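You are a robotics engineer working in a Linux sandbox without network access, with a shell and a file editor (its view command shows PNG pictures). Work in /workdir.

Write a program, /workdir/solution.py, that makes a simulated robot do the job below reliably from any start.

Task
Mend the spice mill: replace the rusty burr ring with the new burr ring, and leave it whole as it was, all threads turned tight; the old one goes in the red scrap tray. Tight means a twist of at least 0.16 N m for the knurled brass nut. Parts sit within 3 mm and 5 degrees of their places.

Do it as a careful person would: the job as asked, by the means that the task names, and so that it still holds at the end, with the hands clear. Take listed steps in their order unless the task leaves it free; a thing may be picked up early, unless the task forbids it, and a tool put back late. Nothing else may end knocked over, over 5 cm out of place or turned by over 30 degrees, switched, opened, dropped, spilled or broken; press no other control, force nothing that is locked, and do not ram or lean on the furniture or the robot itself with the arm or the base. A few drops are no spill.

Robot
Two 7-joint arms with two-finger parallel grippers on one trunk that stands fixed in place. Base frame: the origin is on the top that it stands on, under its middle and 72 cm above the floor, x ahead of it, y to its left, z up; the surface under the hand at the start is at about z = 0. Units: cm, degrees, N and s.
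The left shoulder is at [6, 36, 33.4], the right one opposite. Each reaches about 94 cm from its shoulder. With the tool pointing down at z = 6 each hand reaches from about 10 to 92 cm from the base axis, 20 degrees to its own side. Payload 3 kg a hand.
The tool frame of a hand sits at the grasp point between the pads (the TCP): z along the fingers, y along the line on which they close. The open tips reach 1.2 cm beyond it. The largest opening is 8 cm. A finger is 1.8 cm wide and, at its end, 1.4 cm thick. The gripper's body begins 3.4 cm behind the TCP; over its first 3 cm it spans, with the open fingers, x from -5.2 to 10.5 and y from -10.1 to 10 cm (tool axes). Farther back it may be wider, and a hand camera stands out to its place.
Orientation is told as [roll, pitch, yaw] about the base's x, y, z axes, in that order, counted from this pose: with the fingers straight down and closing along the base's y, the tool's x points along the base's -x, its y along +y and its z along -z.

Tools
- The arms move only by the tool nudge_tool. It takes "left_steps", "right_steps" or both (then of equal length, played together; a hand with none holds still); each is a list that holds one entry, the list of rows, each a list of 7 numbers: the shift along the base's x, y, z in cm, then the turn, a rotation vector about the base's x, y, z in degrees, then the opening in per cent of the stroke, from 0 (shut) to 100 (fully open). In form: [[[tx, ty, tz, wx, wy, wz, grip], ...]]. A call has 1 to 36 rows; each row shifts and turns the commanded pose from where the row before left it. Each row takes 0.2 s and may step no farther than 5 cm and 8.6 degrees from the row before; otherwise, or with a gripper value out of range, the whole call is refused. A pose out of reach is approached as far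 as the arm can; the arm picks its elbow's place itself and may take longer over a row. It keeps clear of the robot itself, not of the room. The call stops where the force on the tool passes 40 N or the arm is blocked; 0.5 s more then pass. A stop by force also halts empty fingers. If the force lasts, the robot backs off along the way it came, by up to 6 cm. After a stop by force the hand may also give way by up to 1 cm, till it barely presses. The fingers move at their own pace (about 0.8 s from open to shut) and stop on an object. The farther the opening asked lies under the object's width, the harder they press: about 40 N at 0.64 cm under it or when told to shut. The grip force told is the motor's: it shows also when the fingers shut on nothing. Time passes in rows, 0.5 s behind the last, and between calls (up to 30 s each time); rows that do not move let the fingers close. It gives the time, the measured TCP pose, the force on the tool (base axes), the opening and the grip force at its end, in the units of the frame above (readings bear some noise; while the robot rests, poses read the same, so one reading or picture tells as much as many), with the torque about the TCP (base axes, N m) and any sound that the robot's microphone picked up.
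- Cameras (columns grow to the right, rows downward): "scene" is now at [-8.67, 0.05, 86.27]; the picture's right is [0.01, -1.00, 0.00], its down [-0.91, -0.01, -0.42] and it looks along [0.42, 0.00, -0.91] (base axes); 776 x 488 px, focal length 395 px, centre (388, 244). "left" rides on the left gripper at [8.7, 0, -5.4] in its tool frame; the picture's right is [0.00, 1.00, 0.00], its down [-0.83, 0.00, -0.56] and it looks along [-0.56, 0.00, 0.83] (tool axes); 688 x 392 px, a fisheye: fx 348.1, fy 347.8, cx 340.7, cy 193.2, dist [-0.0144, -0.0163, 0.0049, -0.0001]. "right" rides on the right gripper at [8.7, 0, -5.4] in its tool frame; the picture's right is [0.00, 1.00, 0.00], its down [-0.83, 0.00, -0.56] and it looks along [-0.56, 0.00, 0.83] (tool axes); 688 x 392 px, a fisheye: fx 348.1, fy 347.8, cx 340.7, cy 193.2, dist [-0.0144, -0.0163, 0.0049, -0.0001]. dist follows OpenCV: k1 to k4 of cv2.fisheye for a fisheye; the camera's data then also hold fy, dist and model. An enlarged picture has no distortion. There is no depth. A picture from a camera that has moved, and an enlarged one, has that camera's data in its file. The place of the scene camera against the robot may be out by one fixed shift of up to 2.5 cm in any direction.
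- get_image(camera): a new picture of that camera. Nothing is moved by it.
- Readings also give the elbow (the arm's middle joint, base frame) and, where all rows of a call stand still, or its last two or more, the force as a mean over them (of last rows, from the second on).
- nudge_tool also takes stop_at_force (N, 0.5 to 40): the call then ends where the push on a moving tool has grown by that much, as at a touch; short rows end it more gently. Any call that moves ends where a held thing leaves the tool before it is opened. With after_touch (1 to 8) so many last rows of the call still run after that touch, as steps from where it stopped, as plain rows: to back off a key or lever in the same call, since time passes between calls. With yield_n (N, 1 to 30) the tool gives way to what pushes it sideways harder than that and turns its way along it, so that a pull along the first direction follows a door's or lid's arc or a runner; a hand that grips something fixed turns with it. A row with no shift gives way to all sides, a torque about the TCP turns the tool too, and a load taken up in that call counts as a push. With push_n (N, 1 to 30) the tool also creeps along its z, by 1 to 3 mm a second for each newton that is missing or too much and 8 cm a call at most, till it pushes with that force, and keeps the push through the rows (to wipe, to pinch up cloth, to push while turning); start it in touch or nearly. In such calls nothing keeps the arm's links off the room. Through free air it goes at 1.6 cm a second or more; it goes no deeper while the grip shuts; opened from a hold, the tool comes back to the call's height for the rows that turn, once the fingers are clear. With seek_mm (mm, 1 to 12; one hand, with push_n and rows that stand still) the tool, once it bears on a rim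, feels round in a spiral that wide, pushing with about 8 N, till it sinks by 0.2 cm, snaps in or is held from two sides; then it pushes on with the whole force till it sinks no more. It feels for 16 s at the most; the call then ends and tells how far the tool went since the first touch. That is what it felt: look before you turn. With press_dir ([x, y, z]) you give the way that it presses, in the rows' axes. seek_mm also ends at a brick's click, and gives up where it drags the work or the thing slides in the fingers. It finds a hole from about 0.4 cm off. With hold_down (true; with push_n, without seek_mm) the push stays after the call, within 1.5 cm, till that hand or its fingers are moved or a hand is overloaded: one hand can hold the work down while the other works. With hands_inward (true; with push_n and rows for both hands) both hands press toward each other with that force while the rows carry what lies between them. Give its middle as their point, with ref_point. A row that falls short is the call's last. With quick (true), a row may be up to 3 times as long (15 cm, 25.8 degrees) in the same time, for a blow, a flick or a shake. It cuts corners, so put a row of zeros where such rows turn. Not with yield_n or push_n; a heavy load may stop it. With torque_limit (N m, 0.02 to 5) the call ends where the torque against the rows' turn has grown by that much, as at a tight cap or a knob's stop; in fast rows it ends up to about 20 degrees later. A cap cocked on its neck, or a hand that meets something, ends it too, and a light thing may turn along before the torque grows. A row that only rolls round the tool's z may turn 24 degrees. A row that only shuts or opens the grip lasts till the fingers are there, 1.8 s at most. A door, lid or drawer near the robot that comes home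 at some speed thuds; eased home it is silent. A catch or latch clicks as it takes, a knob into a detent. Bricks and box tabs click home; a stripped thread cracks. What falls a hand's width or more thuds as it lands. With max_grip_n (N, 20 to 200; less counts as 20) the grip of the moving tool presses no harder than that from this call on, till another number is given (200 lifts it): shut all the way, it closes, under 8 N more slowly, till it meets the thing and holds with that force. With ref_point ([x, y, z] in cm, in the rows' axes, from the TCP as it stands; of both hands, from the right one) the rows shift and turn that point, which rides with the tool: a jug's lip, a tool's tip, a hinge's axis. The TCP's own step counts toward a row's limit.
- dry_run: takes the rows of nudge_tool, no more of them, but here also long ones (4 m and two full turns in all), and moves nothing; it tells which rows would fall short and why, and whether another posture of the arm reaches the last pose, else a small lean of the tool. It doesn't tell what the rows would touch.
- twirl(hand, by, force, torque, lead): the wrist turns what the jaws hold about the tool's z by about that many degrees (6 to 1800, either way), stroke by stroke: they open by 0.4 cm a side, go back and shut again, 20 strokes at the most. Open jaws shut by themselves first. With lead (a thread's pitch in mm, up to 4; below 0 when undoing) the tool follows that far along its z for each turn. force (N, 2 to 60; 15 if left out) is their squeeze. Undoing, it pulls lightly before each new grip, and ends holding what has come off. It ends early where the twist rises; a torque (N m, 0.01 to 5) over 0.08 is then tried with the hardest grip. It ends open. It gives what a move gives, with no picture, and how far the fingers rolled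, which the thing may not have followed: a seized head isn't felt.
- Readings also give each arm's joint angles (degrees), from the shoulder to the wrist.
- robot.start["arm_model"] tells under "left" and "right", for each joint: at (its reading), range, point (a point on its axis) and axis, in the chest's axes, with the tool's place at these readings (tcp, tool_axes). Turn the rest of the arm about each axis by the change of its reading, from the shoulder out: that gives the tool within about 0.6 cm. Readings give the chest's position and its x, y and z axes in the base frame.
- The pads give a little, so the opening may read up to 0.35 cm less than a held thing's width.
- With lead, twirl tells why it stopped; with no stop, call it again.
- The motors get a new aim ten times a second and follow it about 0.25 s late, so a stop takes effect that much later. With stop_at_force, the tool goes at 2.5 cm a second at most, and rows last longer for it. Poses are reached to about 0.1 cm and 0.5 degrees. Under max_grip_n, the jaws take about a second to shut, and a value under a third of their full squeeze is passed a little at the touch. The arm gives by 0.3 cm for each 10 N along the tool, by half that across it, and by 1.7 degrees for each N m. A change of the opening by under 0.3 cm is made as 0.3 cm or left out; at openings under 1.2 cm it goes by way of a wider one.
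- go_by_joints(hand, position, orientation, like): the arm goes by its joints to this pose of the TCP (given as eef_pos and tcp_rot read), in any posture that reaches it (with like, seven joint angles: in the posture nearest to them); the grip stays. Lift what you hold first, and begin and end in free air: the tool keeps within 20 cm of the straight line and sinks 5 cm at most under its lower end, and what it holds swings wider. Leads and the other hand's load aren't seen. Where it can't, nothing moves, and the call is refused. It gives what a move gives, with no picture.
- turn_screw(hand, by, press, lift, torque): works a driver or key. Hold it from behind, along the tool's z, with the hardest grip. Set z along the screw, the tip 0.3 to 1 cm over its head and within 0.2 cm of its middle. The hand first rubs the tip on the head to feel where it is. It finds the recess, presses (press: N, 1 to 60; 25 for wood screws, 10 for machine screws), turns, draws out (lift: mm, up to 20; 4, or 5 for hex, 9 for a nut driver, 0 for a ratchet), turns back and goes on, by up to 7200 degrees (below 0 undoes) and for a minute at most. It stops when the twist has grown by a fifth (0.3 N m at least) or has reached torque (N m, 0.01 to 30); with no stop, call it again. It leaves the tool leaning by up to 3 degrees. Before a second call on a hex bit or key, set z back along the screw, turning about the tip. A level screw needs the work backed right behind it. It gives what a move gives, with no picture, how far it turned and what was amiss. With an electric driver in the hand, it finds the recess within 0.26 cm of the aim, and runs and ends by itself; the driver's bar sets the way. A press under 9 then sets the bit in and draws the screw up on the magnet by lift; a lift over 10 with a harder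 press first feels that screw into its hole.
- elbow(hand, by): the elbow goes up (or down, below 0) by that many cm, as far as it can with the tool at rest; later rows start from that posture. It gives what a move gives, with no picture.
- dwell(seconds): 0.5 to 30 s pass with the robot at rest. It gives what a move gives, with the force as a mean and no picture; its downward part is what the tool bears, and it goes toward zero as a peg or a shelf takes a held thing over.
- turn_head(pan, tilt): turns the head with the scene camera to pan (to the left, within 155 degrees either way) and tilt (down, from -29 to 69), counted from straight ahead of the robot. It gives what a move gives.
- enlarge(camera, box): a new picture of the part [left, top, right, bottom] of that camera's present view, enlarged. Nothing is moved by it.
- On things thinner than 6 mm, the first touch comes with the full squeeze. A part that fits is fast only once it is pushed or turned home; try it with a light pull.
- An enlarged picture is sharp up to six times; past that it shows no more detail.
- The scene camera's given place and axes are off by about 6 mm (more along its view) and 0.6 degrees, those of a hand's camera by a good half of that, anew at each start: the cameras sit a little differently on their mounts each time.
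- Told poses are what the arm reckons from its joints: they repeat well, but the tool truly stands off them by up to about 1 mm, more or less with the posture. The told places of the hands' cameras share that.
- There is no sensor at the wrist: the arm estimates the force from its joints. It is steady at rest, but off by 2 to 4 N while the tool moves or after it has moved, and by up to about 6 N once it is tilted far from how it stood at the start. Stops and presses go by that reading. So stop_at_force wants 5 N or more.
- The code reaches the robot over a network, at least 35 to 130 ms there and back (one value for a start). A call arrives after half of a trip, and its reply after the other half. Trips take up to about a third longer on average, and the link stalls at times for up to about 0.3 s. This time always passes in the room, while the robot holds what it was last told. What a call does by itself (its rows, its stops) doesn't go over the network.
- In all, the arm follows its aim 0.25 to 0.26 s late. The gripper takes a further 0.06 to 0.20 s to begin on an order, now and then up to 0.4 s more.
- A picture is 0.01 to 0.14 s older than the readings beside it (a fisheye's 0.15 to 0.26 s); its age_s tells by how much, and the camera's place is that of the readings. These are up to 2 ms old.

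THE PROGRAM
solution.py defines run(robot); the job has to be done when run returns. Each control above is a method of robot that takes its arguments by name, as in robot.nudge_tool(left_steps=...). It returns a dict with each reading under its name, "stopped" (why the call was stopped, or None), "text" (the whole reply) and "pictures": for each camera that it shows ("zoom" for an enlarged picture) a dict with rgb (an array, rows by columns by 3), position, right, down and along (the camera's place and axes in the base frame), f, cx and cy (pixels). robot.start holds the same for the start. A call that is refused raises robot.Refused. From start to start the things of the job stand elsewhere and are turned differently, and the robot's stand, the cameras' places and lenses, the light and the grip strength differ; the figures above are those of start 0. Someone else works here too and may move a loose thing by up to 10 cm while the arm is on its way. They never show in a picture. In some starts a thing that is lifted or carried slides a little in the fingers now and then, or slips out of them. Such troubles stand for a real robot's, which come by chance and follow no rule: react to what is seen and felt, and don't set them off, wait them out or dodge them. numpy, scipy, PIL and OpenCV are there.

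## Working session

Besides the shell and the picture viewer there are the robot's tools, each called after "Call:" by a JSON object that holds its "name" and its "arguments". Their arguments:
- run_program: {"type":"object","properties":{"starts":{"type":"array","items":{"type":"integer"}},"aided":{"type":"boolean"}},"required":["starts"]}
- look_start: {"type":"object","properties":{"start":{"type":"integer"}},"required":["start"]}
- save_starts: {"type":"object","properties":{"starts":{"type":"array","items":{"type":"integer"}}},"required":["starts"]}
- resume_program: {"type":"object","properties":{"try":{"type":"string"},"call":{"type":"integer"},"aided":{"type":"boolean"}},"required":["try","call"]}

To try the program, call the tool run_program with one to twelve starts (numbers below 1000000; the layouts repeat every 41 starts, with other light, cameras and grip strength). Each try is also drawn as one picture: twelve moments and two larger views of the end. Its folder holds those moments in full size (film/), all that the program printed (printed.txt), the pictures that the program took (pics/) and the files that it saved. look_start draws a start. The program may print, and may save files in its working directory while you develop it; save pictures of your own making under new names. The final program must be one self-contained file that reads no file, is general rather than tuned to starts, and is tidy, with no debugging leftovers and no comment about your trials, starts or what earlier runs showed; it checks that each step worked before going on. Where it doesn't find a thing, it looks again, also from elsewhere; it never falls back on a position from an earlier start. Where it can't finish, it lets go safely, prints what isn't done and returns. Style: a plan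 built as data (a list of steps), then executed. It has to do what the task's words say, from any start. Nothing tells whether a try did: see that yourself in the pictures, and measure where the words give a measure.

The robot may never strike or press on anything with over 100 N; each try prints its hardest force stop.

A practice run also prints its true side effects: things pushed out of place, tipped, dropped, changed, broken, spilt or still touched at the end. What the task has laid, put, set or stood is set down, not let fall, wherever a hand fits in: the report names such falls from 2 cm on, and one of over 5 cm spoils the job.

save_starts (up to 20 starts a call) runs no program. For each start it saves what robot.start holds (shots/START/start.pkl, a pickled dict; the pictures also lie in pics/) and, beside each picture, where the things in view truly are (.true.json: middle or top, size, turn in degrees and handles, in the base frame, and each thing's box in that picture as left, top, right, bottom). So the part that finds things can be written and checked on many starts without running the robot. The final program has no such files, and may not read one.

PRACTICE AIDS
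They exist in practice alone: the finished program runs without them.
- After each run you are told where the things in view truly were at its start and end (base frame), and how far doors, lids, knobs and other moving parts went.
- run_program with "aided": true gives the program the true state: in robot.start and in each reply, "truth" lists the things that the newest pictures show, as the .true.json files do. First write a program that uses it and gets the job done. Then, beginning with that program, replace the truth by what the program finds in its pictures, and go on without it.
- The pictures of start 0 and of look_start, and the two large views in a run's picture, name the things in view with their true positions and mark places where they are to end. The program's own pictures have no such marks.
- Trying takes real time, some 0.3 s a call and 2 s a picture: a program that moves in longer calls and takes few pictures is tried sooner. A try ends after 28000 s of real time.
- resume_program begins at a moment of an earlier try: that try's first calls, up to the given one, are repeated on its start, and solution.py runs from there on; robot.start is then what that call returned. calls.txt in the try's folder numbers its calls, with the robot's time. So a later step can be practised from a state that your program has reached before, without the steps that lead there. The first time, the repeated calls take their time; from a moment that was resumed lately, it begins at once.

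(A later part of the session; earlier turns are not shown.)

```bash
cd /workdir; cat src/p3.py src/p4.py
```

```text
# ------------------------------------------------------- the arms in the room

LIFT = 10.0     # a hand comes straight down on its goal from this far above it
HAND = Shape(tubes=[(0, 4.5, -14, -9.5)],
             boxes=[((-1, -4.8, -3.4), (1, 4.8, 1.0)), ((-2, -10.2, -10), (2, 10.2, -3.4)),
                    ((-2, -8.5, -13), (2, 8.5, -11)), ((-5.2, -1.6, -8), (-3.2, 1.6, -4.5)),
                    ((4.5, -0.5, -8.7), (6.5, 0.5, -6.7)), ((7.6, -1.5, -7.8), (10.6, 1.5, -4.7))])
TABLE = Shape(boxes=[((-300, -300, -5), (300, 300, 0))]), ORIGIN
WALL = Shape(boxes=[((0, -300, 0), (50, 300, 200))])
ARM_BASE = Shape(tubes=[(0, 6.5, 0, 39)], boxes=[((-15.5, -9.5, 0), (3, 9.5, 2)), ((-15, -7, 0), (0, 7, 14))])
MAST = [(Shape(tubes=[(0, 4.7, 0, 5), (0, 4, 5, 9)],
               boxes=[((-3, -2.5, 9), (7.2, 2.5, 11)), ((-10, -3.2, 9), (-3, 3.2, 12.5))]), ORIGIN),
        (Shape(tubes=[(0, 2.2, 0, 70), (0, 8, 70, 82)]), Pose(UP * 11, turn([0, -7, 0])))]
TRAY = Shape(boxes=[((*-TRAY_HALF, 0), (*TRAY_HALF, TRAY_HEIGHT))])
LEAFLET = Shape(boxes=[((-LEAFLET_HALF[0] - 1, -depth - 1, 0), (LEAFLET_HALF[0] + 1, depth + 1, top))
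                       for depth, top in zip(np.linspace(1, 0.2, 5) * LEAFLET_HALF[1],
                                             np.linspace(0.2, 1, 5) * LEAFLET_HEIGHT)])


def clearance(room, points, radii=0.0):
    """For each set of points: its least distance from the (shape, pose) pairs of the room."""
    return (np.min([shape.distance(pose.local(points)) for shape, pose in room], 0) - radii).min(-1)


def crowding(gap, comfortable, least):
    """A cost that grows as a gap narrows and is endless below its least."""
    return np.where(gap < least, np.inf, 4 * np.clip(1 - gap / comfortable, 0, 1) ** 2)


class Arm:
    """The kinematics of one arm, for many postures at once, and its ways through a room."""

    RADII = np.array([7.0, 7.0, 6.5, 6.5, 7.0, 7.0, 6.5, 6.5, 6.0, 6.0, 6.0, 6.0, 5.5, 5.0])
    INBOARD = 4     # so many of the balls ride next to the arm's own base

    def __init__(self, start, side):
        model, chest = start["arm_model"][side], np.array(start["chest position"])
        self.told, (self.low, self.high) = np.array(model["at"]), np.transpose(model["range"])
        self.pivots = model["point"] + chest
        self.axes = model["axis"] / np.linalg.norm(model["axis"], axis=1)[:, None]
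        self.tcp = Pose(model["tcp"] + chest, np.transpose(model["tool_axes"]))
        self.base = ARM_BASE, Pose(self.pivots[0] * [1, 1, 0])

    def bearing(self, place):
        """The first joint's angle that faces a place."""
        x, y = np.moveaxis(place[..., :2] - self.pivots[0, :2], -1, 0)
        return np.degrees(np.arctan2(y, x)) * self.axes[0, 2]

    def forward(self, joints):
        """The TCP's places and axes, and each joint's pivots and axes."""
        rotation, shift = np.tile(np.eye(3), (len(joints), 1, 1)), np.zeros((len(joints), 3))
        pivots, axes = [], []
        for pivot, axis, angles in zip(self.pivots, self.axes, (joints - self.told).T):
            pivots.append(rotation @ pivot + shift)
            axes.append(rotation @ axis)
            rotation = rotation @ turn(angles[:, None] * axis)
            shift = pivots[-1] - rotation @ pivot
        return rotation @ self.tcp.place + shift, rotation @ self.tcp.axes, np.stack(pivots, 1), np.stack(axes, 1)

    def tool(self, joints):
        return Pose(*(rows[0] for rows in self.forward(joints[None])[:2]))

    def solve(self, places, axes, joints, rounds=45, centring=0.3):
        """The postures next to the given ones that reach the poses, and the ease with which they do."""
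        middle, half = (self.high + self.low) / 2, (self.high - self.low) / 2
        for left in range(rounds, 0, -1):
            tcp, tcp_axes, pivots, hinges = self.forward(joints)
            miss = np.hstack([(places - tcp) / 30, Rotation.from_matrix(axes @ tcp_axes.mT).as_rotvec()])[..., None]
            slopes = np.concatenate([np.cross(hinges, tcp[:, None] - pivots) / 30, hinges], 2).mT
            drift = -centring * (left > 8) * ((joints - middle) / half)[..., None] ** 5
            step = (drift + slopes.mT @ np.linalg.solve(slopes @ slopes.mT + 1e-3 * np.eye(6), miss - slopes @ drift))[..., 0]
            step *= 0.4 / np.maximum(np.abs(step).max(1, keepdims=True), 0.4)
            joints = joints + np.degrees(step)
            joints[:, :6] = np.clip(joints[:, :6], self.low[:6] + 1, self.high[:6] - 1)
            joints[:, 6] = middle[6] + wrap(joints[:, 6] - middle[6])
        return joints, np.linalg.svd(slopes, compute_uv=False)[:, -1] * (np.abs(miss).max((1, 2)) < 2e-3)

    def balls(self, joints):
        """The middles of the balls that enclose the arm."""
        _, _, pivots, axes = self.forward(joints)
        shoulder, _, upper, elbow, wrist, _, flange = np.moveaxis(pivots, 1, 0)
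        _, across_shoulder, _, across_elbow, forearm, across_wrist, roll = np.moveaxis(axes, 1, 0)
        along = forearm * ((elbow - wrist) * forearm).sum(1, keepdims=True)
        head = flange + roll * ((wrist - flange) * roll).sum(1, keepdims=True)
        return np.stack([shoulder + 6 * across_shoulder, shoulder - 6 * across_shoulder,
                         0.6 * shoulder + 0.4 * upper, 0.25 * shoulder + 0.75 * upper,
                         elbow + 4.5 * across_elbow, elbow - 4.5 * across_elbow, wrist + 0.85 * along,
                         wrist + 0.6 * along, wrist + 0.3 * along + 5 * across_wrist,
                         wrist + 0.3 * along - 5 * across_wrist, wrist + 5 * across_wrist,
                         wrist - 5 * across_wrist, head, (head + flange) / 2], 1)

    def obstacle(self, joints):
        """This arm as something that the other one keeps clear of."""
        drums = [(Shape(tubes=[(0, r, -r, r)]), Pose(middle)) for middle, r in zip(self.balls(joints[None])[0], self.RADII)]
        return [self.base, *drums, (HAND, self.tool(joints))]

    def link_clearance(self, joints, room):
        balls = self.balls(joints)
        return np.minimum(clearance(room, balls, self.RADII),
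                          clearance([self.base], balls[:, self.INBOARD:], self.RADII[self.INBOARD:]))

    def landings(self, goals, room, near, bulk):
        """For each goal of the TCP: the cost of coming down on it, and the best posture above it.

        The arm keeps clear of `room` and `near`; the hand, whose points are `bulk`, of `room` only.
        """
        rows = np.array([np.r_[goal.place, goal.axes.ravel()] for goal in goals])
        _, distinct, back = np.unique(rows.round(3), axis=0, return_index=True, return_inverse=True)
        places, axes = rows[distinct, :3], rows[distinct, 3:].reshape(-1, 3, 3)
        points = places[:, None] + bulk @ axes.mT
        costs = crowding(np.min([clearance([*room, self.base], points + UP * z) for z in (0, LIFT / 2, LIFT)], 0), 4, 0.7)
        postures, free = np.zeros((len(places), 7)), np.flatnonzero(np.isfinite(costs))
        if not len(free):
            return costs[back], postures[back]
        seeds = lattice([0], [40], np.linspace(-90, 90, 11), [125], [-90, 0, 90], [55], [-45])
        which = np.repeat(free, len(seeds))
        joints = np.tile(seeds, (len(free), 1))
        joints[:, 0] = self.bearing(places[which]) - joints[:, 2]
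        low = self.solve(places[which], axes[which], joints)
        high = self.solve(places[which] + UP * LIFT, axes[which], low[0], 12, 0)
        total = 0
        for joints, ease in (low, high):
            margin = np.minimum(joints - self.low, self.high - joints).min(1)
            total = total + (crowding(self.link_clearance(joints, room + near), 8, 1.5) + crowding(margin, 35, 7)
                             + crowding(ease, 0.3, 0.08) + (joints[:, 2] / 70) ** 2 + (joints[:, 4] / 150) ** 2) / 2
        best = np.argmin(total.reshape(len(free), -1), 1) + len(seeds) * np.arange(len(free))
        costs[free] += total[best]
        postures[free] = high[0][best]
        return costs[back], postures[back]

    def passable(self, start, end, room, bulk):
        """Whether the joints may go straight from one posture to the other."""
        joints = np.linspace(start, end, 4 + int(np.abs(end - start).max() / 4))
        places, axes, _, _ = self.forward(joints)
        gap = np.minimum(self.link_clearance(joints, room),
                         clearance([*room, self.base], places[:, None] + bulk @ axes.mT))
        gone = np.concatenate([[0], np.cumsum(np.linalg.norm(np.diff(places, axis=0), axis=1))])
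        needed = np.minimum(4, np.minimum(gap[0] + 0.1 * gone, gap[-1] + 0.1 * (gone[-1] - gone)))
        return bool((gap >= 0.7 * needed - 0.1).all())

    def route(self, start, end, room, bulk):
        """The postures by way of which the arm gets from start to end without touching anything."""
        ends = np.array([start, end] * 3)
        places, axes, _, _ = self.forward(ends)
        lifted, _ = self.solve(places + np.repeat([6, 14, 24], 2)[:, None] * UP, axes, ends, 15, 0)
        bearings = [*self.bearing(places[:2]), (start[0] + end[0]) / 2]
        high = np.vstack([lattice(bearings, [lean], [0], [bend], [0], [90], [start[6], end[6]])
                          for lean, bend in ((-35, 125), (-10, 95), (10, 70))])
        strays = lifted[4:].mean(0) + np.random.default_rng(0).normal(0, 30, (25, 7))
        nodes = np.vstack([start, end, np.clip(np.vstack([lifted, high, strays]), self.low + 8, self.high - 8)])
        lengths = np.linalg.norm((nodes[:, None] - nodes) * [1, 1, 1, 1, 0.5, 0.5, 0.3], axis=2) + 20
        cleared = set()
        while True:
            _, before = dijkstra(lengths, indices=0, return_predecessors=True)
            if before[1] < 0:
                raise OutOfReach("the arm has no clear way")
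            path = [1]
            while path[0]:
                path.insert(0, before[path[0]])
            for a, b in zip(path, path[1:]):
                if (a, b) not in cleared and not self.passable(nodes[a], nodes[b], room, bulk):
                    lengths[a, b] = np.inf
                    break
                cleared.add((a, b))
            else:
                return nodes[path[1:]]

# ---------------------------------------------------------- cameras and hands

STROKE = 8.0    # the jaws' widest opening
PLAY = 1.9      # by this much they open wider than a part
TOUCH = 7.0     # the push at which a feeling move ends


class Link:
    """The robot and its latest readings."""

    def __init__(self, robot):
        self.robot, self.readings = robot, dict(robot.start)

    def call(self, control, **arguments):
        arguments = {key: np.asarray(value).tolist() for key, value in arguments.items()}
        try:
            reply = getattr(self.robot, control)(**arguments)
        except self.robot.Refused as refusal:
            raise OutOfReach(f"{control} was refused: {refusal}") from refusal
        self.readings.update(reply)
        return reply


class Camera:
    """The scene camera, and what the hands' cameras share with it."""

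    pose, mount = ORIGIN, None

    def __init__(self, link, name):
        self.link, self.name = link, name
        self.latest = View(link.readings["pictures"][name], self.pose)

    def blinds(self):
        return []

    def picture(self):
        self.link.call("dwell", seconds=0.5)
        shot = self.link.call("get_image", camera=self.name)["pictures"][self.name]
        self.latest = View(shot, self.pose, self.mount, self.blinds())
        return self.latest

    def close_up(self, point, radius):
        """An enlarged picture of what lies within that radius of a point."""
        whole = View(self.latest.shot, self.pose, self.mount)
        half = np.clip(radius * whole.pixels_per_cm(point), 45, whole.size.min() / 2 - 1)
        middle = np.clip(whole.project(point), half, whole.size - half)
        self.link.call("dwell", seconds=0.5)
        reply = self.link.call("enlarge", camera=self.name, box=np.r_[middle - half, middle + half].astype(int))
        return View(reply["pictures"]["zoom"], self.pose, self.mount, self.blinds())


class Hand(Camera):
    """A gripper with its arm, its camera and the part that it holds."""

    def __init__(self, link, name):
        super().__init__(link, name)
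        self.arm, self.mount, self.opening = Arm(link.readings, name), self.latest.mount, self.gap
        self.home = np.array([self.arm.bearing(self.pose.place), -20, 0, 75, 0, 147, 0])
        self.load = self.hold = None    # the part held, and its pose in the tool's frame
        self.grip = None                # how it was taken, as long as it still sits so
        self.hover = None               # the height from which the hand has come down

    def reading(self, name):
        return np.array(self.link.readings[f"{self.name}_{name}"], float)

    @property
    def pose(self):
        return Pose(self.reading("eef_pos"),
                    Rotation.from_euler("xyz", self.reading("tcp_rot"), degrees=True).as_matrix() @ TOOL_DOWN)

    @property
    def joints(self):
        return self.reading("joint angles")

    @property
    def gap(self):
        return float(self.reading("finger_gap"))

    @property
    def at_home(self):
        return np.abs(self.joints - self.home).max() < 8

    @property
    def held(self):
        """The pose of the load."""
        return self.pose @ self.hold

    def blinds(self):
        return [(fingers(self.gap), self.pose)] + ([(self.load.shape, self.held)] if self.load else [])

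    def bulk(self):
        """Points on the hand and its load, in the tool's frame."""
        return np.vstack([HAND.cloud(), self.hold.apply(self.load.shape.cloud())]) if self.load else HAND.cloud()

    def check_load(self):
        if self.load and self.gap < self.load.width - 0.6:
            part, self.load = self.load, None
            part.go_astray(self.held)
            raise Setback(f"the {part.name} has slipped out of the fingers")

    def do(self, control, **arguments):
        """Runs a control and returns why it stopped, if it did."""
        self.check_load()
        stopped = self.link.call(control, **arguments)["stopped"]
        self.check_load()
        return stopped or ""

    def rows(self, step, count, **options):
        rows = [[*step, 100 * self.opening / STROKE]] * count
        return self.do("nudge_tool", **{f"{self.name}_steps": [rows]}, **options)

    def jaws(self, opening):
        self.opening = min(opening, STROKE)
        self.rows(np.zeros(6), 1)

    def release(self):
        self.check_load()
        part, self.load = self.load, None
        self.jaws(part.width + PLAY)

    def move(self, goal, pace=2.0, **options):
        """Takes the TCP straight to the goal, by `pace` cm a row, and returns why it stopped, if it did."""
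        here = self.pose
        step = np.r_[goal.place - here.place, Rotation.from_matrix(goal.axes @ here.axes.T).as_rotvec(degrees=True)]
        count = min(36, 1 + int(max(np.linalg.norm(step[:3]) / pace, np.linalg.norm(step[3:]) / 4)))
        return self.rows(step / count, count, **options)

    def feel(self, goal, pace=0.5):
        """Moves towards the goal and tells whether something was in the way."""
        return bool(self.move(goal, pace, stop_at_force=TOUCH))

    def rise(self):
        """Goes straight back up to the height from which the hand came down."""
        if self.hover is not None:
            missing = self.hover - self.pose.place[2]
            if missing > 0.5 and self.move(self.pose.raised(missing), 1.5):
                raise Setback("the hand is held back on its way up")

    def swing(self, posture, goal=None):
        """Goes straight to a posture by the joints; `goal` is the TCP's exact pose there."""
        self.hover = None
        legs = 1 + int(np.abs(posture - self.joints)[:6].max() / 70)
        for left, joints in zip(range(legs, 0, -1), np.linspace(self.joints, posture, legs + 1)[1:]):
            pose = goal if goal and left == 1 else self.arm.tool(joints)
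            stopped = self.do("go_by_joints", hand=self.name, position=pose.place, like=joints,
                              orientation=Rotation.from_matrix(pose.axes @ TOOL_DOWN).as_euler("xyz", degrees=True))
            if stopped:
                raise OutOfReach(f"the {self.name} arm was {stopped}")
```

```bash
cd /workdir; head -c 29000 src/p5.py
```

```text
# ------------------------------------------------------------------ the parts

def grips(height, tilts, yaws):
    """Poses of the TCP on a part's axis, in the part's frame."""
    return [Pose(UP * height, tool_axes(yaw, tilt)) for tilt in tilts for yaw in yaws]


@dataclass(eq=False)
class Part:
    name: str
    shape: Shape
    level: float            # the height of its foot in the mill
    entry: float            # how far above that level its close fit begins
    width: float            # between the jaws
    grips: list             # those that suit the work on the mill
    handles: list           # more grips, good for carrying only
    period: int = 0         # the turn after which it looks the same; 0 if it is round
    thread: float = 0.0     # how far above its level it sinks no more without being turned
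    pose: Pose = None       # where it stands; in the mill's frame while it is on the mill
    on_mill: bool = False
    fitted: bool = False    # it is home in the mill, and tight if it has a thread
    astray: bool = False
    trail: list = field(default_factory=list)   # where it went missing, then the false leads

    def seats(self):
        """The poses, in the mill's frame, in which it belongs there."""
        return [Pose(UP * self.level, spin(yaw)) for yaw in range(0, 360, self.period or 360)]

    def go_astray(self, pose):
        self.astray = True
        self.trail.append(pose)


def make_parts():
    around = np.arange(0, 360, 30)
    # The shaft stands too tall for a hand that comes from above, so a ring is taken at a slant,
    # with one of its lugs in the camera's sight.
    ring = dict(shape=RING, level=9.0, entry=1.0, width=4.12, period=180,
                grips=grips(2.5, [45], lattice([90, 270], np.arange(-37.5, 38, 15)).sum(1)),
                handles=grips(2.4, [-28, -14, 0, 22, 45], np.arange(7.5, 360, 15)))
    parts = [Part("new ring", **ring), Part("rusty ring", **ring),
             Part("hopper", HOPPER, 9.0, 1.0, 5.73, grips(5.3, [0], around), grips(5.0, [-20, 0, 30], around)),
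             Part("crank", CRANK, 14.8, 1.4, 2.52, grips(1.4, [0], range(-24, 25, 12)),
                  grips(1.5, [-20, 0, 20], range(-24, 25, 12)), period=360),
             Part("nut", NUT, 16.2, 1.2, 2.62, grips(1.4, [0], around), grips(1.5, [-20, 0, 20], around), thread=0.55)]
    for part in parts[1:]:
        part.pose, part.on_mill, part.fitted = part.seats()[0], True, True
    return {part.name: part for part in parts}


# -------------------------------------------------------------------- the job

SURE = 0.42         # the share of its edges at which a thing counts as seen where it is expected
CERTAIN = 0.5       # and the same for a thing that turns up elsewhere
AWKWARD = 3.5       # the cost of a posture above which a part is better handed on
PITCH_MM = 1.0      # of the nut's thread
THREAD_TURNS = 5    # the nut takes more than these to come down on the crank
TIGHT = 0.26        # N m; well above the 0.16 asked for, well below what strips the thread
ATTEMPTS = 8


class Job:
    """What is known about the things on the table, and the steps of the work."""

    def __init__(self, robot):
        self.link = Link(robot)
        self.scene = Camera(self.link, "scene")
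        self.hands = [Hand(self.link, name) for name in ("left", "right")]
        self.parts = make_parts()
        self.mill = self.tray = self.leaflet = None
        self.bare, self.walls = np.zeros(MAP.shape[:2], bool), []
        self.worker = None      # the hand that has measured the mill where it now stands
        self.barred = []        # (hand, posture) pairs that could not be reached
        self.outlook = 0        # how often the cameras have been given other places

    # ---- what stands where

    def mill_shape(self):
        shape = MILL
        for part in self.parts.values():
            if part.on_mill and part.shape is not RING:
                shape = shape.topped(part.shape, part.pose.place[2])
        return shape

    def where(self, part):
        return self.mill @ part.pose if part.on_mill else part.pose

    def holder(self, part):
        return next((hand for hand in self.hands if hand.load is part), None)

    def other(self, hand):
        return next(other for other in self.hands if other is not hand)

    def in_tray(self, pose):
        return bool(self.tray) and (np.abs(self.tray.local(pose.place)[:2]) < TRAY_HALF - 1.5).all()

    def standing(self, pose):
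        """The pose of a part that stands there, on the table or in the tray."""
        return Pose.upright(*pose.place[:2], TRAY_FLOOR * self.in_tray(pose), pose.yaw)

    def things(self, *left_out):
        """The (shape, pose) pairs of all that stands on the table, but for those named."""
        things = {name: (part.shape, part.pose) for name, part in self.parts.items()
                  if not (part.on_mill or part.astray or self.holder(part))}
        things.update(mill=(self.mill_shape(), self.mill), tray=(TRAY, self.tray), leaflet=(LEAFLET, self.leaflet))
        return [thing for name, thing in things.items() if thing[1] and name not in left_out]

    def fixtures(self, hand):
        return [*MAST, *self.walls, *self.other(hand).arm.obstacle(self.other(hand).home)]

    # ---- ways

    def landings(self, hand, goals, site):
        """The costs and postures of coming down on the goals; the hand may come close to the thing named as site."""
        costs, postures = hand.arm.landings(goals, self.fixtures(hand) + self.things(site),
                                            [TABLE, *self.things()], hand.bulk())
        for barred_hand, posture in self.barred:
            costs[np.abs(postures - posture).max(1) < 12] += 20 * (barred_hand is hand)
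        return costs, postures

    def grip_costs(self, hand, poses, choices, site):
        """For each pose of a part (rows) and each grip (columns): the cost of having the hand there."""
        goals = [pose @ grip for pose in poses for grip in choices]
        return self.landings(hand, goals, site)[0].reshape(len(poses), -1)

    def pick_costs(self, hand, part, choices):
        return self.grip_costs(hand, [self.where(part)], choices, "mill" if part.on_mill else part.name)[0]

    def seat_costs(self, hand, part):
        return self.grip_costs(hand, [self.mill @ seat for seat in part.seats()], part.grips, "mill").min(0)

    def tray_places(self):
        return [self.tray @ Pose(UP * TRAY_FLOOR, spin(yaw)) for yaw in range(0, 360, 15)]

    def tray_costs(self, hand, choices):
        return self.grip_costs(hand, self.tray_places(), choices, "tray").min(0)

    def travel(self, hand, posture, goal=None):
        hand.rise()
        *stops, last = hand.arm.route(hand.joints, posture, [TABLE, *self.fixtures(hand), *self.things()], hand.bulk())
        for stop in stops:
            hand.swing(stop)
        hand.swing(last, goal)

    def go_home(self, hand):
        if not hand.at_home:
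            self.travel(hand, hand.home)

    def approach(self, hand, goals, site, onward=0):
        """Takes the hand above the handiest of the goals and returns that one's index; `onward` adds to their costs."""
        self.go_home(self.other(hand))
        for _ in range(3):
            costs, postures = self.landings(hand, goals, site)
            costs = costs + onward + np.abs(postures - hand.joints).max(1) / 200
            best = int(np.argmin(costs))
            if np.isinf(costs[best]):
                break
            try:
                self.travel(hand, postures[best], goals[best].raised(LIFT))
            except OutOfReach as trouble:
                print(f"Trying another posture: {trouble}")
                self.barred.append((hand, postures[best]))
            else:
                hand.hover = hand.pose.place[2]
                return best
        raise OutOfReach(f"the {hand.name} hand cannot get at the {site}")

    # ---- looking

    def cameras_aloft(self):
        """All cameras, with the hands' ones high above the table."""
        for hand in self.hands:
            self.go_home(hand)
        return [*self.hands, self.scene]

    def look_elsewhere(self, missing):
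        """Gives all cameras another outlook for the next try."""
        self.outlook += 1
        away = (-1) ** (self.outlook + 1)
        self.link.call("turn_head", pan=8 * away * self.outlook, tilt=62)
        self.scene.picture()
        for hand in self.hands:
            hand.home = hand.home + away * np.array([-25, 8, 0, 0, 0, -8, 0])
        raise Setback(f"the {missing} is not in sight")

    def outlooks(self, place):
        """Sets of pictures, each with the place that it is aimed at, that show ever more round a place."""
        yield [(hand.picture(), place) for hand in self.hands if not hand.at_home]
        for aims in ([place], place + circle(22, count=6)):
            yield [(camera.close_up(aim + UP * 4, 18), aim) for camera in self.cameras_aloft() for aim in aims]

    def hunt(self, name, last, look, enough=CERTAIN):
        """Looks round the last pose of a thing till `look`, given a picture and its aim, is sure enough."""
        for outlook in self.outlooks(last.place * [1, 1, 0]):
            quality, pose = best_of(look(view, aim) for view, aim in outlook)
            if quality > enough:
                return pose
        return self.look_elsewhere(name)

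    def confirm(self, shape, leads, yaw_span):
        """The pose of a shape, from close-ups of the places in which the cameras seem to show it."""
        for camera, (score, place) in leads:
            if score > 0.2:
                quality, pose = locate(camera.close_up(place + shape.ball()[0], 12), shape, Pose(place), 3.5, yaw_span)
                if quality > SURE:
                    return self.standing(pose)
        return None

    def recover(self, part):
        """Finds a part that has dropped or been moved: on the table, or caught on the mill's shaft."""
        last, others = part.trail[0], self.things("tray")
        taken = [pose for _, pose in self.things("tray")] + part.trail[1:]
        perch = Pose.upright(*self.mill.place[:2], part.level + part.entry / 2, last.yaw)

        def look(view, aim):
            found = [locate(view, part.shape, Pose(aim, spin(last.yaw)), 15, part.period / 2, others, taken)]
            if apart(last, self.mill) < 4 and last.place[2] > part.level - 1:
                found.append(locate(view, part.shape, perch, 0.8, part.period / 2, [(MILL, self.mill)], rise=1.0))
            return best_of(found)

        pose = self.hunt(part.name, last, look)
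        part.astray, part.on_mill = False, pose.place[2] > 5
        part.pose = self.mill.inverse() @ pose if part.on_mill else self.standing(pose)

    def sight(self, hand, part):
        """Measures a part that stands under the hand, off the mill."""
        believed, (middle, radius) = part.pose, part.shape.ball()
        quality, seen = locate(hand.close_up(believed.apply(middle), radius + 2.5), part.shape, believed, 3,
                               part.period / 2, self.things(part.name, "tray"))
        if quality < SURE:
            part.go_astray(believed)
            raise Setback(f"the {part.name} is not where it was")
        turned = wrap(seen.yaw - believed.yaw, part.period or 360)
        part.pose, part.trail = self.standing(Pose(seen.place, spin(believed.yaw + turned))), []

    def sight_mill(self, hand, yaw_span=0):
        """The pose of the mill under the hand; if it is gone from there, it is looked for and the step begun anew."""
        shape = self.mill_shape()
        quality, seen = locate(hand.close_up(self.mill.apply(UP * 8), 10), shape, self.mill, 3, yaw_span)
        if quality < SURE:
            self.worker = None
            self.mill = self.standing(self.hunt(
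                "mill", self.mill, lambda view, aim: locate(view, shape, Pose(aim, self.mill.axes), 13), SURE))
            raise Setback("the mill is not where it was")
        return self.standing(seen)

    def check_mill(self, hand):
        """Makes sure that the mill still stands where it was measured."""
        seen = self.sight_mill(hand)
        if apart(seen, self.mill) > 0.35:
            self.mill, self.worker = seen, None
            raise Setback("the mill has been moved")

    def check_tray(self, hand):
        """Measures the tray under the hand."""
        believed = self.tray
        self.tray = self.hunt("tray", believed, lambda view, _: spot_tray(Overhead(view)), 0.22)
        if apart(self.tray, believed) > 3 or hand.hover is None:
            raise Setback("the tray is not where it was")

    def check_hold(self, hand):
        """Measures how the load sits in the fingers."""
        part = hand.load
        view, yaw = hand.close_up(hand.pose.place, part.width / 2 + 1.3), 8 * bool(part.period)
        hand.check_load()
        level, _ = fit([view], part.shape, hand.held, (0.3, 0.3, 0.15, 0, 0, yaw), reach=0.35)
        leaning, _ = fit([view], part.shape, level, (0.2, 0.2, 0.15, 5, 5, yaw), reach=0.2)
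        seen = leaning if (level.inverse() @ leaning).lean > 2.5 else level
        clear = match(view, part.shape, seen) > 0.3
        if clear:
            hand.hold = hand.pose.inverse() @ seen
        if hand.grip:
            slide = hand.hold @ hand.grip
            if not clear or np.linalg.norm(slide.place) > 0.6 or slide.lean > 12:
                hand.grip = None
                raise Setback(f"the {part.name} has slid in the fingers")

    def gauge(self, hand):
        """Fits the mill and the hand camera's mount to pictures from all round."""
        shape = self.mill_shape()
        self.approach(hand, [self.mill @ grip for grip in grips(15, [0], range(0, 360, 30))], "mill")
        self.mill = self.sight_mill(hand, 180 if self.parts["crank"].fitted else 60)
        place, posture, room = hand.pose.place, hand.joints, self.fixtures(hand) + self.things("mill")

        def rolled(roll):
            joints = np.r_[posture[:6], roll]
            return joints, Pose(place, tool_axes(hand.arm.tool(joints).yaw))

        def limit(way):
            roll, middle = posture[6], (hand.arm.low[6] + hand.arm.high[6]) / 2
            while (abs(roll + way - middle) < max(125, abs(roll - middle))
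                   and clearance(room, rolled(roll + way)[1].apply(hand.bulk())) > 2.5):
                roll += way
            return roll

        views = []
        for roll in np.linspace(*sorted(map(limit, (-10, 10)), key=lambda roll: abs(roll - posture[6])), 4):
            hand.swing(*rolled(roll))
            views.append(hand.close_up(self.mill.apply(UP * 11), 8))
        sightings = [locate(view, shape, self.mill, 1.2)[1] or self.mill for view in views]
        self.mill = self.standing(Pose(np.mean([pose.place for pose in sightings], 0), self.mill.axes))
        for reach in (0.4, 0.1):
            self.mill, mount = fit(views, shape, self.mill, (1, 1, 0, 0, 0, 3), (), (0.2,) * 3 + (0.4,) * 3, reach)
        if min(match(view, shape, self.mill) for view in views) < SURE:
            raise Setback("the mill does not look as it should")
        hand.mount = mount

    # ---- handling

    def pick(self, hand, part, choices, onward=0):
        """Takes a part by the handiest of these grips and lifts it."""
        hand.jaws(part.width + PLAY)
        for _ in range(3):
            believed = self.where(part)
            grip = choices[self.approach(hand, [believed @ grip for grip in choices],
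                                         "mill" if part.on_mill else part.name, onward)]
            if part.on_mill:
                self.check_mill(hand)
            else:
                self.sight(hand, part)
            pose = self.where(part)
            if apart(pose, believed) < 1 and abs(wrap(pose.yaw - believed.yaw)) < 6:
                break
        else:
            raise Setback(f"the {part.name} does not keep its place")
        if hand.feel((pose @ grip).raised(0.8)):
            raise Setback(f"something is in the way to the {part.name}")
        view, others = hand.close_up(pose.apply(grip.place), part.width / 2 + 1.3), [(MILL, self.mill)]
        seen, _ = fit([view], part.shape, pose, (0.3, 0.3, 0.1, 0, 0, 3 * bool(part.period)), others, reach=0.3)
        if match(view, part.shape, seen, others) < 0.25:
            if not part.fitted:
                part.on_mill = False
                part.go_astray(pose)
            raise Setback(f"the {part.name} is not between the fingers")
        if not part.fitted:
            pose = Pose.upright(*seen.place[:2], pose.place[2], seen.yaw)
        hand.feel(pose @ grip, 0.25)
        hand.jaws(0)
        if abs(hand.gap - part.width) > 0.3:
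            raise Setback(f"the jaws have not closed on the {part.name}")
        if part.thread and part.on_mill:
            self.unscrew(hand)
        part.on_mill, part.fitted, part.trail = False, False, []
        hand.load, hand.grip, hand.hold = part, grip, grip.inverse()
        hand.rise()
        self.check_hold(hand)

    def unscrew(self, hand):
        for _ in range(5):
            if "come off" in hand.do("twirl", hand=hand.name, by=-1080, force=20, lead=-PITCH_MM):
                return hand.jaws(0)
        raise Setback("the nut does not come off")

    def set_down(self, hand, target):
        """Lowers the load on to the target, lets go, rises and sees that it stands there."""
        part, goal, leeway = hand.load, target @ hand.hold.inverse(), 0.7 if hand.grip else 1.5
        if hand.feel(goal.raised(leeway + 0.3)):
            raise Setback(f"something is in the way of the {part.name}")
        hand.feel(goal.raised(-leeway / 2), 0.2)
        if hand.held.place[2] - target.place[2] > leeway:
            raise Setback(f"the {part.name} does not come to rest where it should")
        hand.release()
        part.pose = target
        hand.rise()
        self.sight(hand, part)

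    def spots(self, hands):
        """Bare places on the table that suit these hands, the most promising first."""
        roomy = share(self.bare, annulus(1, 7)) > 0.95
        places = MAP[::6, ::6][roomy[::6, ::6]]
        costs = np.linalg.norm(places - self.mill.place, axis=1) / 20 + np.maximum(12 - places[:, 0], 0) / 3
        for hand in hands:
            reach = np.linalg.norm(places - hand.arm.base[1].place, axis=1)
            costs += (np.maximum(np.abs(reach - 52) - 12, 0) / 6) ** 2
        for shape, pose in [*self.things(), *MAST, *self.walls, *(hand.arm.base for hand in self.hands)]:
            costs += crowding(shape.distance(pose.local(places + UP)), 20 if shape is RING else 15, 6)
        while np.isfinite(costs).any():
            place = places[np.argmin(costs)]
            costs[np.linalg.norm(places - place, axis=1) < 7] = np.inf
            yield place

    def park(self, hand, taker=None, choices=(), onward=0):
        """Sets the load down on the table, where the taker can have it by one of these grips."""
        part, best = hand.load, (np.inf, None, None)
        for tried, place in zip(range(40), self.spots({hand, taker or hand})):
            targets, further = [Pose(place, spin(yaw)) for yaw in range(0, 360, 30)], 0
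            costs = self.grip_costs(hand, targets, [hand.hold.inverse()], "table")[:, 0]
            if taker and costs.min() < best[0]:
                further = (self.grip_costs(taker, targets, choices, "table") + onward - np.min(onward)).min(1)
            best = min(best, ((costs + further).min(), targets, further), key=lambda option: option[0])
            if best[0] < 0.8 + 0.25 * tried:
                break
        _, targets, further = best
        if not targets:
            raise OutOfReach(f"there is no place for the {part.name}")
        self.bare = self.bare & (np.linalg.norm(MAP - targets[0].place, axis=-1) > 1.5)
        target = targets[self.approach(hand, [target @ hand.hold.inverse() for target in targets], "table", further)]
        self.check_hold(hand)
        self.set_down(hand, target)

    def bring(self, hand, part, choices, onward):
        """Gets a part into this hand by one of these grips; where it stands badly, by way of a better place."""
        holder = self.holder(part)
        if holder is hand and any(grip is hand.grip for grip in choices):
            return
        if np.isinf(onward).all():
            raise OutOfReach(f"the {hand.name} hand cannot take the {part.name} where it belongs")
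        if not (holder or part.on_mill):
            direct = (self.pick_costs(hand, part, choices) + onward - onward.min()).min()
            if direct > AWKWARD:
                costs = {helper: self.pick_costs(helper, part, part.handles).min() for helper in self.hands}
                if direct > min(costs.values()) + AWKWARD / 2:
                    holder = min(costs, key=costs.get)
                    self.pick(holder, part, part.handles)
        if holder:
            self.park(holder, hand, choices, onward)
        self.pick(hand, part, choices, onward)

    def insert(self, hand, seat):
        """Lowers the load into its seat, feeling for the fit."""
        part = hand.load
        if hand.feel((seat @ hand.hold.inverse()).raised(part.entry + 1.2)):
            raise Setback(f"the {part.name} does not pass the shaft")
        self.check_hold(hand)
        rest = seat.place[2] + part.thread
        for twist in (0, 2.5, -2.5, 5, -5) if part.period else (0, 0):
            goal = seat @ Pose(np.zeros(3), spin(twist)) @ hand.hold.inverse()
            hand.feel(goal.raised(part.entry + 0.3))
            hand.feel(goal.raised(-0.4), 0.2)
            if hand.held.place[2] - rest < 0.2:
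                return
            if "sank" in hand.rows(np.zeros(6), 3, push_n=8, seek_mm=3, press_dir=-UP) and hand.held.place[2] - rest < 0.35:
                return
        raise Setback(f"the {part.name} does not go home")

    def tighten(self, hand):
        """Turns the nut, which sits on the start of its thread, down till it is tight."""
        hand.feel(Pose(np.r_[self.mill.place[:2], hand.pose.place[2]], tool_axes(hand.pose.yaw)))
        turns = 0
        while turns < 2 * THREAD_TURNS:
            stopped = hand.do("twirl", hand=hand.name, by=1080, force=20, lead=PITCH_MM, torque=TIGHT)
            turns += max(abs(float(re.search(r"rolled: (\S+)", self.link.readings["text"])[1])) / 360, 0.3)
            if "torque asked for" in stopped:
                if turns < THREAD_TURNS:
                    raise Setback("the nut binds before it is down")
                return
        raise Setback("the nut does not draw tight")

    # ---- the steps

    def raise_hands(self):
        """Takes the hands up, and finds where their cameras sit."""
        for hand in self.hands:
            hand.jaws(STROKE)
            hand.swing(hand.home)
            hand.mount = mount_from_fingers(hand.picture())

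    def survey(self):
        sights = [(camera, Overhead(camera.picture())) for camera in self.cameras_aloft()]
        overheads, ring = [overhead for _, overhead in sights], self.parts["new ring"]
        self.bare = self.bare | bare_table(overheads)
        if not self.bare.any():
            self.look_elsewhere("table")
        sides = table_sides(self.bare)
        self.walls = [(WALL, Pose(way * (reach + 8 * (abs(way @ sides[0][0]) < 0.5)),
                                  spin(np.degrees(np.arctan2(way[1], way[0]))))) for way, reach in sides[1:]]
        inside = np.all([MAP @ way < reach + 1 for way, reach in sides], 0)
        self.leaflet = self.leaflet or spot_leaflet(overheads, self.bare, inside)
        score, tray = best_of(map(spot_tray, overheads))
        self.tray = self.tray or (tray if score > 0.3 else None)
        self.mill = self.mill or self.confirm(
            self.mill_shape(), [(camera, peak(spot_mill(overhead, self.bare))) for camera, overhead in sights], 180)
        ring.pose = ring.pose or self.confirm(
            RING, [(camera, peak(spot_ring(overhead, inside))) for camera, overhead in sights], 90)
        found = {"mill": self.mill, ring.name: ring.pose, "tray": self.tray, "leaflet": self.leaflet or self.outlook > 1}
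        for name in found:
            if not found[name]:
                self.look_elsewhere(name)

    def mill_hand(self):
        """The hand that works on the mill; it is chosen, and the mill measured, if that is still to do."""
        def efforts():
            return {hand: sum(min(self.seat_costs(hand, part).min(), 50) for part in list(self.parts.values())[1:])
                    for hand in self.hands}

        costs = None if self.worker else efforts()
        while not self.worker:
            hand = min(costs, key=costs.get)
            self.gauge(hand)
            costs = efforts()
            if costs[hand] < min(costs.values()) + AWKWARD:
                self.worker = hand
        return self.worker

    def take_off(self, name):
        part = self.parts[name]
        if part.on_mill:
            self.pick(self.mill_hand(), part, part.grips)
        if self.holder(part):
            self.park(self.holder(part))

    def scrap(self, name):
        part = self.parts[name]
        if part.on_mill:
            self.pick(self.mill_hand(), part, part.grips)
        hand = self.holder(part)
        if not hand and self.in_tray(part.pose):
            return
        if not hand or self.tray_costs(hand, [hand.hold.inverse()])[0] > AWKWARD:
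            costs = {hand: self.tray_costs(hand, part.handles) for hand in self.hands}
            hand = min(costs, key=lambda hand: costs[hand].min())
            self.bring(hand, part, part.handles, costs[hand])
        places = self.tray_places()
        place = places[self.approach(hand, [place @ hand.hold.inverse() for place in places], "tray")]
        self.check_hold(hand)
        self.check_tray(hand)
        self.set_down(hand, Pose(self.tray.place + UP * TRAY_FLOOR, place.axes))
        if not self.in_tray(part.pose):
            raise Setback(f"the {name} is not in the tray")

    def put_on(self, name):
        part, hand = self.parts[name], self.mill_hand()
        if not part.fitted:
            self.bring(hand, part, part.grips, self.seat_costs(hand, part))
            seats = part.seats()
            seat = seats[self.approach(hand, [self.mill @ seat @ hand.hold.inverse() for seat in seats], "mill")]
            self.check_hold(hand)
            self.check_mill(hand)
            self.insert(hand, self.mill @ seat)
            hand.release()
            part.pose, part.on_mill = seat.raised(part.thread), True
            if part.thread:
                self.tighten(hand)
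                hand.jaws(part.width + PLAY)
            part.pose, part.fitted = seat, True
            hand.rise()
            self.check_seat(hand, part)

    def check_seat(self, hand, part):
        """Makes sure that a part which the hand has left sits in the mill."""
        pose, (middle, radius) = self.where(part), part.shape.ball()
        view = hand.close_up(pose.apply(middle), radius + 1.5)
        quality, seen = locate(view, part.shape, pose, 0.5, others=[(MILL, self.mill)], rise=0.5)
        if quality < SURE or abs(seen.place[2] - pose.place[2]) > 0.6:
            part.on_mill = part.fitted = False
            part.go_astray(pose)
            raise Setback(f"the {part.name} does not sit in the mill")

    def withdraw(self):
        self.cameras_aloft()

    # ---- trouble

    def settle(self):
        """Clears up after a setback: empty hands open, all hands rise, and lost parts are looked for."""
        for hand in self.hands:
            if not hand.load and hand.opening == 0 and hand.gap > 0.5:
                hand.jaws(hand.gap + PLAY)
            hand.rise()
        for part in self.parts.values():
            if part.astray:
                self.recover(part)

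    def let_go(self):
        """Sets down whatever the hands hold."""
        for hand in self.hands:
            if hand.load:
                self.park(hand)


PLAN = [
    ("raise the hands", Job.raise_hands),
    ("find the mill, the new ring and the tray", Job.survey),
    ("measure the mill", Job.mill_hand),
    ("unscrew the nut", Job.take_off, "nut"),
    ("take off the crank", Job.take_off, "crank"),
    ("take off the hopper", Job.take_off, "hopper"),
    ("put the rusty ring in the scrap tray", Job.scrap, "rusty ring"),
    ("put the new ring in the mill", Job.put_on, "new ring"),
    ("put the hopper back", Job.put_on, "hopper"),
    ("put the crank back", Job.put_on, "crank"),
    ("screw the nut on tight", Job.put_on, "nut"),
    ("take the hands away", Job.withdraw),
]
RETREAT = [
    ("set down what is held", Job.let_go),
    ("take the hands away", Job.withdraw),
]


def attempt(job, title, action, *arguments):
    """Runs a step until it has worked, and tells whether it has."""
    for _ in range(ATTEMPTS):
        try:
            job.settle()
            action(job, *arguments)
            return True
       
```

```bash
cd /workdir; tail -c +29001 src/p5.py
```

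```text
 except Setback as setback:
            print(f"{title}: {setback}")
    return False


def give_up(job, steps):
    """Stops looking for lost parts, retreats and tells what is left undone."""
    for part in job.parts.values():
        if part.astray:
            part.astray, part.pose = False, None
    for step in RETREAT:
        attempt(job, *step)
    print("Not done:", "; ".join(title for title, *_ in steps))


def run(robot):
    job = Job(robot)
    for done, step in enumerate(PLAN):
        if not attempt(job, *step):
            give_up(job, PLAN[done:])
            return
    print("The mill is mended.")
```

```bash
cd /workdir; ls runs | tail -20; ls runs/022*; cat harness.py; cat dev.py
```

```text
020_start90
020_start91
020_start92
020_start93
021_start100
021_start107
021_start109
021_start110
021_start112
021_start118
021_start94
021_start95
021_start96
021_start97
021_start98
021_start99
022_start125
022_start148
022_start150
022_start153
runs/022_start125:
calls.txt
film
film.png
log.txt
pics
printed.txt
solution.py
step0.pkl
step1.pkl
step2.pkl
step3.pkl
step4.pkl
step5.pkl
step6.pkl
step7.pkl
step8.pkl
step9.pkl
views.pkl

runs/022_start148:
calls.txt
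film
film.png
log.txt
pics
printed.txt
solution.py
step0.pkl
step1.pkl
step2.pkl
views.pkl

runs/022_start150:
calls.txt
film
film.png
log.txt
pics
printed.txt
solution.py
step0.pkl
step1.pkl
step2.pkl
step3.pkl
step4.pkl
step5.pkl
step6.pkl
views.pkl

runs/022_start153:
calls.txt
film
film.png
log.txt
pics
printed.txt
solution.py
step0.pkl
step1.pkl
step10.pkl
step11.pkl
step2.pkl
step3.pkl
step4.pkl
step5.pkl
step6.pkl
step7.pkl
step8.pkl
step9.pkl
views.pkl


# ======================= development harness (not part of the final program)
import pickle as _pk, time as _tm, io as _io, os as _os, sys as _sys, traceback as _tb
np.set_printoptions(precision=2, suppress=True, linewidth=200)
_G = globals(); _S = dict(calls=0, depth=0, truth={}, views=[])
class _P(_pk.Pickler):
    def persistent_id(s, o):
        if isinstance(o, type) and _G.get(o.__name__) is o and o.__module__ == Job.__module__: return o.__name__
        if o is _S.get('robot'): return '#robot'
        for n in ('RING', 'HOPPER', 'CRANK', 'NUT', 'MILL'):
            if o is _G[n]: return n
    def reducer_override(s, o):
        if _G.get(type(o).__name__) is type(o) and type(o).__module__ == Job.__module__ and not isinstance(o, type):
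            d = dict(o.__dict__)
            if type(o) is View: d['tone'] = None
            return object.__new__, (type(o),), d
        return NotImplemented
class _U(_pk.Unpickler):
    def persistent_load(s, n): return _S.get('robot') if n == '#robot' else _G[n]
def _dump(o, f):
    with open(f, 'wb') as h: _P(h).dump(o)
def _log(*a):
    with open('log.txt', 'a') as f: print(*a, file=f)
def _fp(p): return '(%.2f %.2f %.2f|%.1f^%.1f)' % (*p.place, p.yaw, min(p.lean, 180 - p.lean)) if isinstance(p, Pose) else str(p)
_call = Link.call
def _logged(self, control, **a):
    before = _tm.process_time() - _S.get('cpu', _tm.process_time())
    try: r = _call(self, control, **a)
    except Setback as e: _log('  REFUSED', e); raise
    finally: _S['calls'] += control != 'dry_run'
    _S['cpu'] = _tm.process_time()
    if control == 'twirl' and not _S.get('keys'): _S['keys'] = 1; _log('keys', [k for k in r if not k.startswith(('left', 'right'))])
    for t in r.get('truth') or []: _S['truth'][t['name']] = t
    h = a.get('hand') or ('left' if 'left_steps' in a else 'right' if 'right_steps' in a else None)
    if h and control != 'dry_run':
        opt = {k: v for k, v in a.items() if k in ('stop_at_force', 'seek_mm', 'by', 'push_n', 'yield_n')}
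        ex = [l for l in r['text'].split('\n') if 'joints allow' not in l and not l.startswith(('left_', 'right_', 'chest', 'head pan', 'time', 'truth'))]
        _log('  #%d t%.0f' % (_S['calls'], r['time']), 'cpu%.1f' % before if before > 1 else '', control[:5], h[0], opt or '', r[h + '_eef_pos'], r[h + '_tcp_rot'], 'F', r[h + '_contact_force'], 'gap', r[h + '_finger_gap'],
             ('q %s d%.0f' % (np.round(r[h + '_joint angles']).astype(int), np.abs(r[h + '_joint angles'] - a['like']).max())) if 'like' in a else '', ' | '.join(ex)[:260])
    elif control in ('enlarge', 'get_image'): _log('  #%d' % _S['calls'], control, a['camera'])
    return r
Link.call = _logged
def _wrapf(name, show):
    f = _G[name]
    def g(*a, **k):
        _S['depth'] += 1
        try: r = f(*a, **k)
        finally: _S['depth'] -= 1
        if not _S['depth']: _log('     ', name, show(a, r))
        return r
    _G[name] = g
_wrapf('locate', lambda a, r: '%s r%s -> %s q %.2f' % (_fp(a[2]), a[3], _fp(r[1]), r[0]))
_wrapf('fit', lambda a, r: '%s -> %s' % (_fp(a[2]), _fp(r[0])))
_wrapf('match', lambda a, r: '%.2f' % r)
_wrapf('spot_tray', lambda a, r: '%.2f %s' % (r[0], _fp(r[1])))
_wrapf('mount_from_fingers', lambda a, r: r.place)
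def _wrapm(cls, name):
    f = getattr(cls, name)
    def g(self, *a, **k):
        _log('>', name, *[getattr(x, 'name', _fp(x) if isinstance(x, Pose) else x if isinstance(x, str) else '') for x in a])
        r = f(self, *a, **k)
        if name == 'check_hold' and a[0].load: _log('      hold: tcp in part', (lambda g: '%s tilt %.1f' % (_fp(g), np.degrees(np.arcsin(g.axes[2, 0]))))(a[0].hold.inverse()))
        return r
    setattr(cls, name, g)
for _n in ('pick', 'park', 'set_down', 'insert', 'check_hold', 'gauge', 'hunt', 'bring', 'recover', 'check_seat', 'check_tray', 'tighten'):
    if hasattr(Job, _n): _wrapm(Job, _n)
def _keep(name):
    f = getattr(Camera, name)
    def g(self, *a, **k):
        v = f(self, *a, **k)
        with open('views.pkl', 'ab') as h: _pk.dump(dict(call=_S['calls'], cam=self.name, tool=(v.tool.place, v.tool.axes), mount=(v.mount.place, v.mount.axes), shot={k: x for k, x in v.shot.items() if k != 'rgb'}, gap=getattr(self, 'gap', 0), load=(self.load.name, self.held.place, self.held.axes) if getattr(self, 'load', None) else None, truth=dict(_S['truth'])), h)
        return v
    setattr(Camera, name, g)
_keep('picture'); _keep('close_up')
def _truth():
    _log('   truth', *['%s %s %s%s;' % (n[:9], t.get('centre', t.get('top')), t['yaw'], '^%s' % t['tilt'] if t.get('tilt') else '') for n, t in _S['truth'].items()])
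def run(robot):
    _S['robot'] = robot; first = 0
    if 'arm_model' in robot.start:
        job = Job(robot)
        for t in robot.start.get('truth') or []: _S['truth'][t['name']] = t
    else:
        with open(RESUME, 'rb') as h: job, first, _S['calls'] = _U(h).load()
        job.link.readings.update(robot.start)
    for done, step in list(enumerate(PLAN))[first:]:
        _dump((job, done, _S['calls']), 'step%d.pkl' % done); _log('==', done, step[0], 'calls', _S['calls']); _truth()
        if done >= STOP: return
        if done in HOOKS: HOOKS[done](job)
        try: ok = attempt(job, *step)
        except Exception: _log(_tb.format_exc()); raise
        if not ok:
            print('NOT DONE at', step[0])
            give_up(job, PLAN[done:])
            return
    _truth(); print('done', job.link.readings['time'])
_print = print
def print(*a, **k):
    _print(*a, **k)
    if 'file' not in k: _log('!!', *a)
RESUME, STOP, HOOKS = None, 99, {}
import json,pickle,glob,sys,time
for _f in sorted(glob.glob('/workdir/src/p*.py')): exec(compile(open(_f).read(),_f,'exec'))
def shot(f):
    c={k:np.array(v) if isinstance(v,list) else v for k,v in json.load(open(f[:-4]+'.json')).items()}
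    c['rgb']=cv2.imread(f)[...,::-1]; return c
def draw(view,items,others=(),gain=.7,col=((0,255,255),(255,0,255),(0,0,255),(255,255,255)),up=1):
    o=(255*(view.rgb/255.)**gain).astype(np.uint8); o=cv2.resize(o,None,fx=up,fy=up,interpolation=cv2.INTER_CUBIC)
    for i,(s,p) in enumerate(items):
        for u in view.outline(s,p,[x for x in items if x[0] is not s]+list(others))[1]:
            cv2.circle(o,tuple(np.rint(((u+.5)*up-.5)*16).astype(int).tolist()),16,col[i%4],-1,cv2.LINE_AA,4)
    return o
def save(ims,cols,name='a',w=None):
    if w: ims=[cv2.resize(i,(w,int(i.shape[0]*w/i.shape[1])),interpolation=cv2.INTER_AREA) for i in ims]
    H=max(i.shape[0] for i in ims);W=max(i.shape[1] for i in ims); o=np.zeros((H*((len(ims)+cols-1)//cols),W*cols,3),np.uint8)
    for k,i in enumerate(ims): o[k//cols*H:k//cols*H+i.shape[0],k%cols*W:k%cols*W+i.shape[1]]=i
    cv2.imwrite(f'/workdir/pics/{name}.png',o[...,::-1])
np.set_printoptions(precision=3,suppress=True,linewidth=160)

def RPY(r): return Rotation.from_euler('xyz',r,degrees=True).as_matrix()@TOOL_DOWN
NOM=Pose(np.array([8.7,0,-5.4]),np.column_stack([[0,1,0],[-.8257,0,-.5642],[-.5642,0,.8257]]))
def dm(m,n=NOM): d=n.inverse()@m; return np.r_[d.place,Rotation.from_matrix(d.axes).as_rotvec(degrees=True)]
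def toolof(r,h): return Pose(np.array(r[h+'_eef_pos']),RPY(r[h+'_tcp_rot']))
M0=NOM@Pose(np.array([.118,.15,-.168]),turn([.013,-.226,-.243]))
def old(name):
    c=shot(glob.glob('/workdir/runs/%s_start0/pics/%s*.png'%tuple(name.split('/')))[0]); return View(c,View(c).mount@NOM.inverse(),M0)
def planeview(v,P,o,e1,e2,half,n=520,st=.5,gain=.6):
    a=np.linspace(-half,half,n); g=lattice(-a,a); o,e1,e2=map(np.array,(o,e1,e2)); px=v.project(P.apply(o+g[:,1:]*e1+g[:,:1]*e2)).reshape(n,n,2).astype(np.float32)
    im=(255*(cv2.remap(v.rgb,px,None,cv2.INTER_CUBIC)/255.)**gain).astype(np.uint8); c1,c2=o@e1,o@e2
    for x in np.arange(np.ceil((c1-half)/st)*st,c1+half,st):
        for y in np.arange(np.ceil((c2-half)/st)*st,c2+half,st):
            u=(int((x-c1+half)/2/half*n),int((half-y+c2)/2/half*n)); cv2.circle(im,u,1,(255,0,255),-1); cv2.putText(im,'%.1f'%y,(0,u[1]),0,.4,(0,0,255))
        cv2.putText(im,'%.1f'%x,(u[0]-10,12),0,.4,(0,0,255))
    return im

class _U(pickle.Unpickler):
    def persistent_load(s,n): return None if n=='#robot' else globals().get(n) or type(n,(),{})
def snap(f): return _U(open(f,'rb')).load()
def views(run):
    out=[]; pics=sorted(glob.glob(f'/workdir/runs/{run}/pics/*.png'))
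    with open(f'/workdir/runs/{run}/views.pkl','rb') as h:
        while True:
            try: out.append(pickle.load(h))
            except EOFError: return out
def toview(run,v):
    f=[p for p in glob.glob(f'/workdir/runs/{run}/pics/%03d_*.png'%v['call'])]; f=[p for p in f if 'zoom' in p] or [p for p in f if v['cam'] in p]
    return View(dict(v['shot'],rgb=cv2.imread(f[0])[...,::-1]),Pose(*v['tool']),Pose(*v['mount']))
def P(t,z=0): return Pose.upright(*t.get('centre',t.get('top'))[:2],z,t['yaw'])
def toview(run,k,V=None):
    v=(V or views(run))[k]; pics=[p for p in sorted(glob.glob(f'/workdir/runs/{run}/pics/*.png')) if '/000_' not in p]
    w=View(dict(v['shot'],rgb=cv2.imread(pics[k])[...,::-1]),Pose(*v['tool']),Pose(*v['mount'])); w.info=v; return w
```

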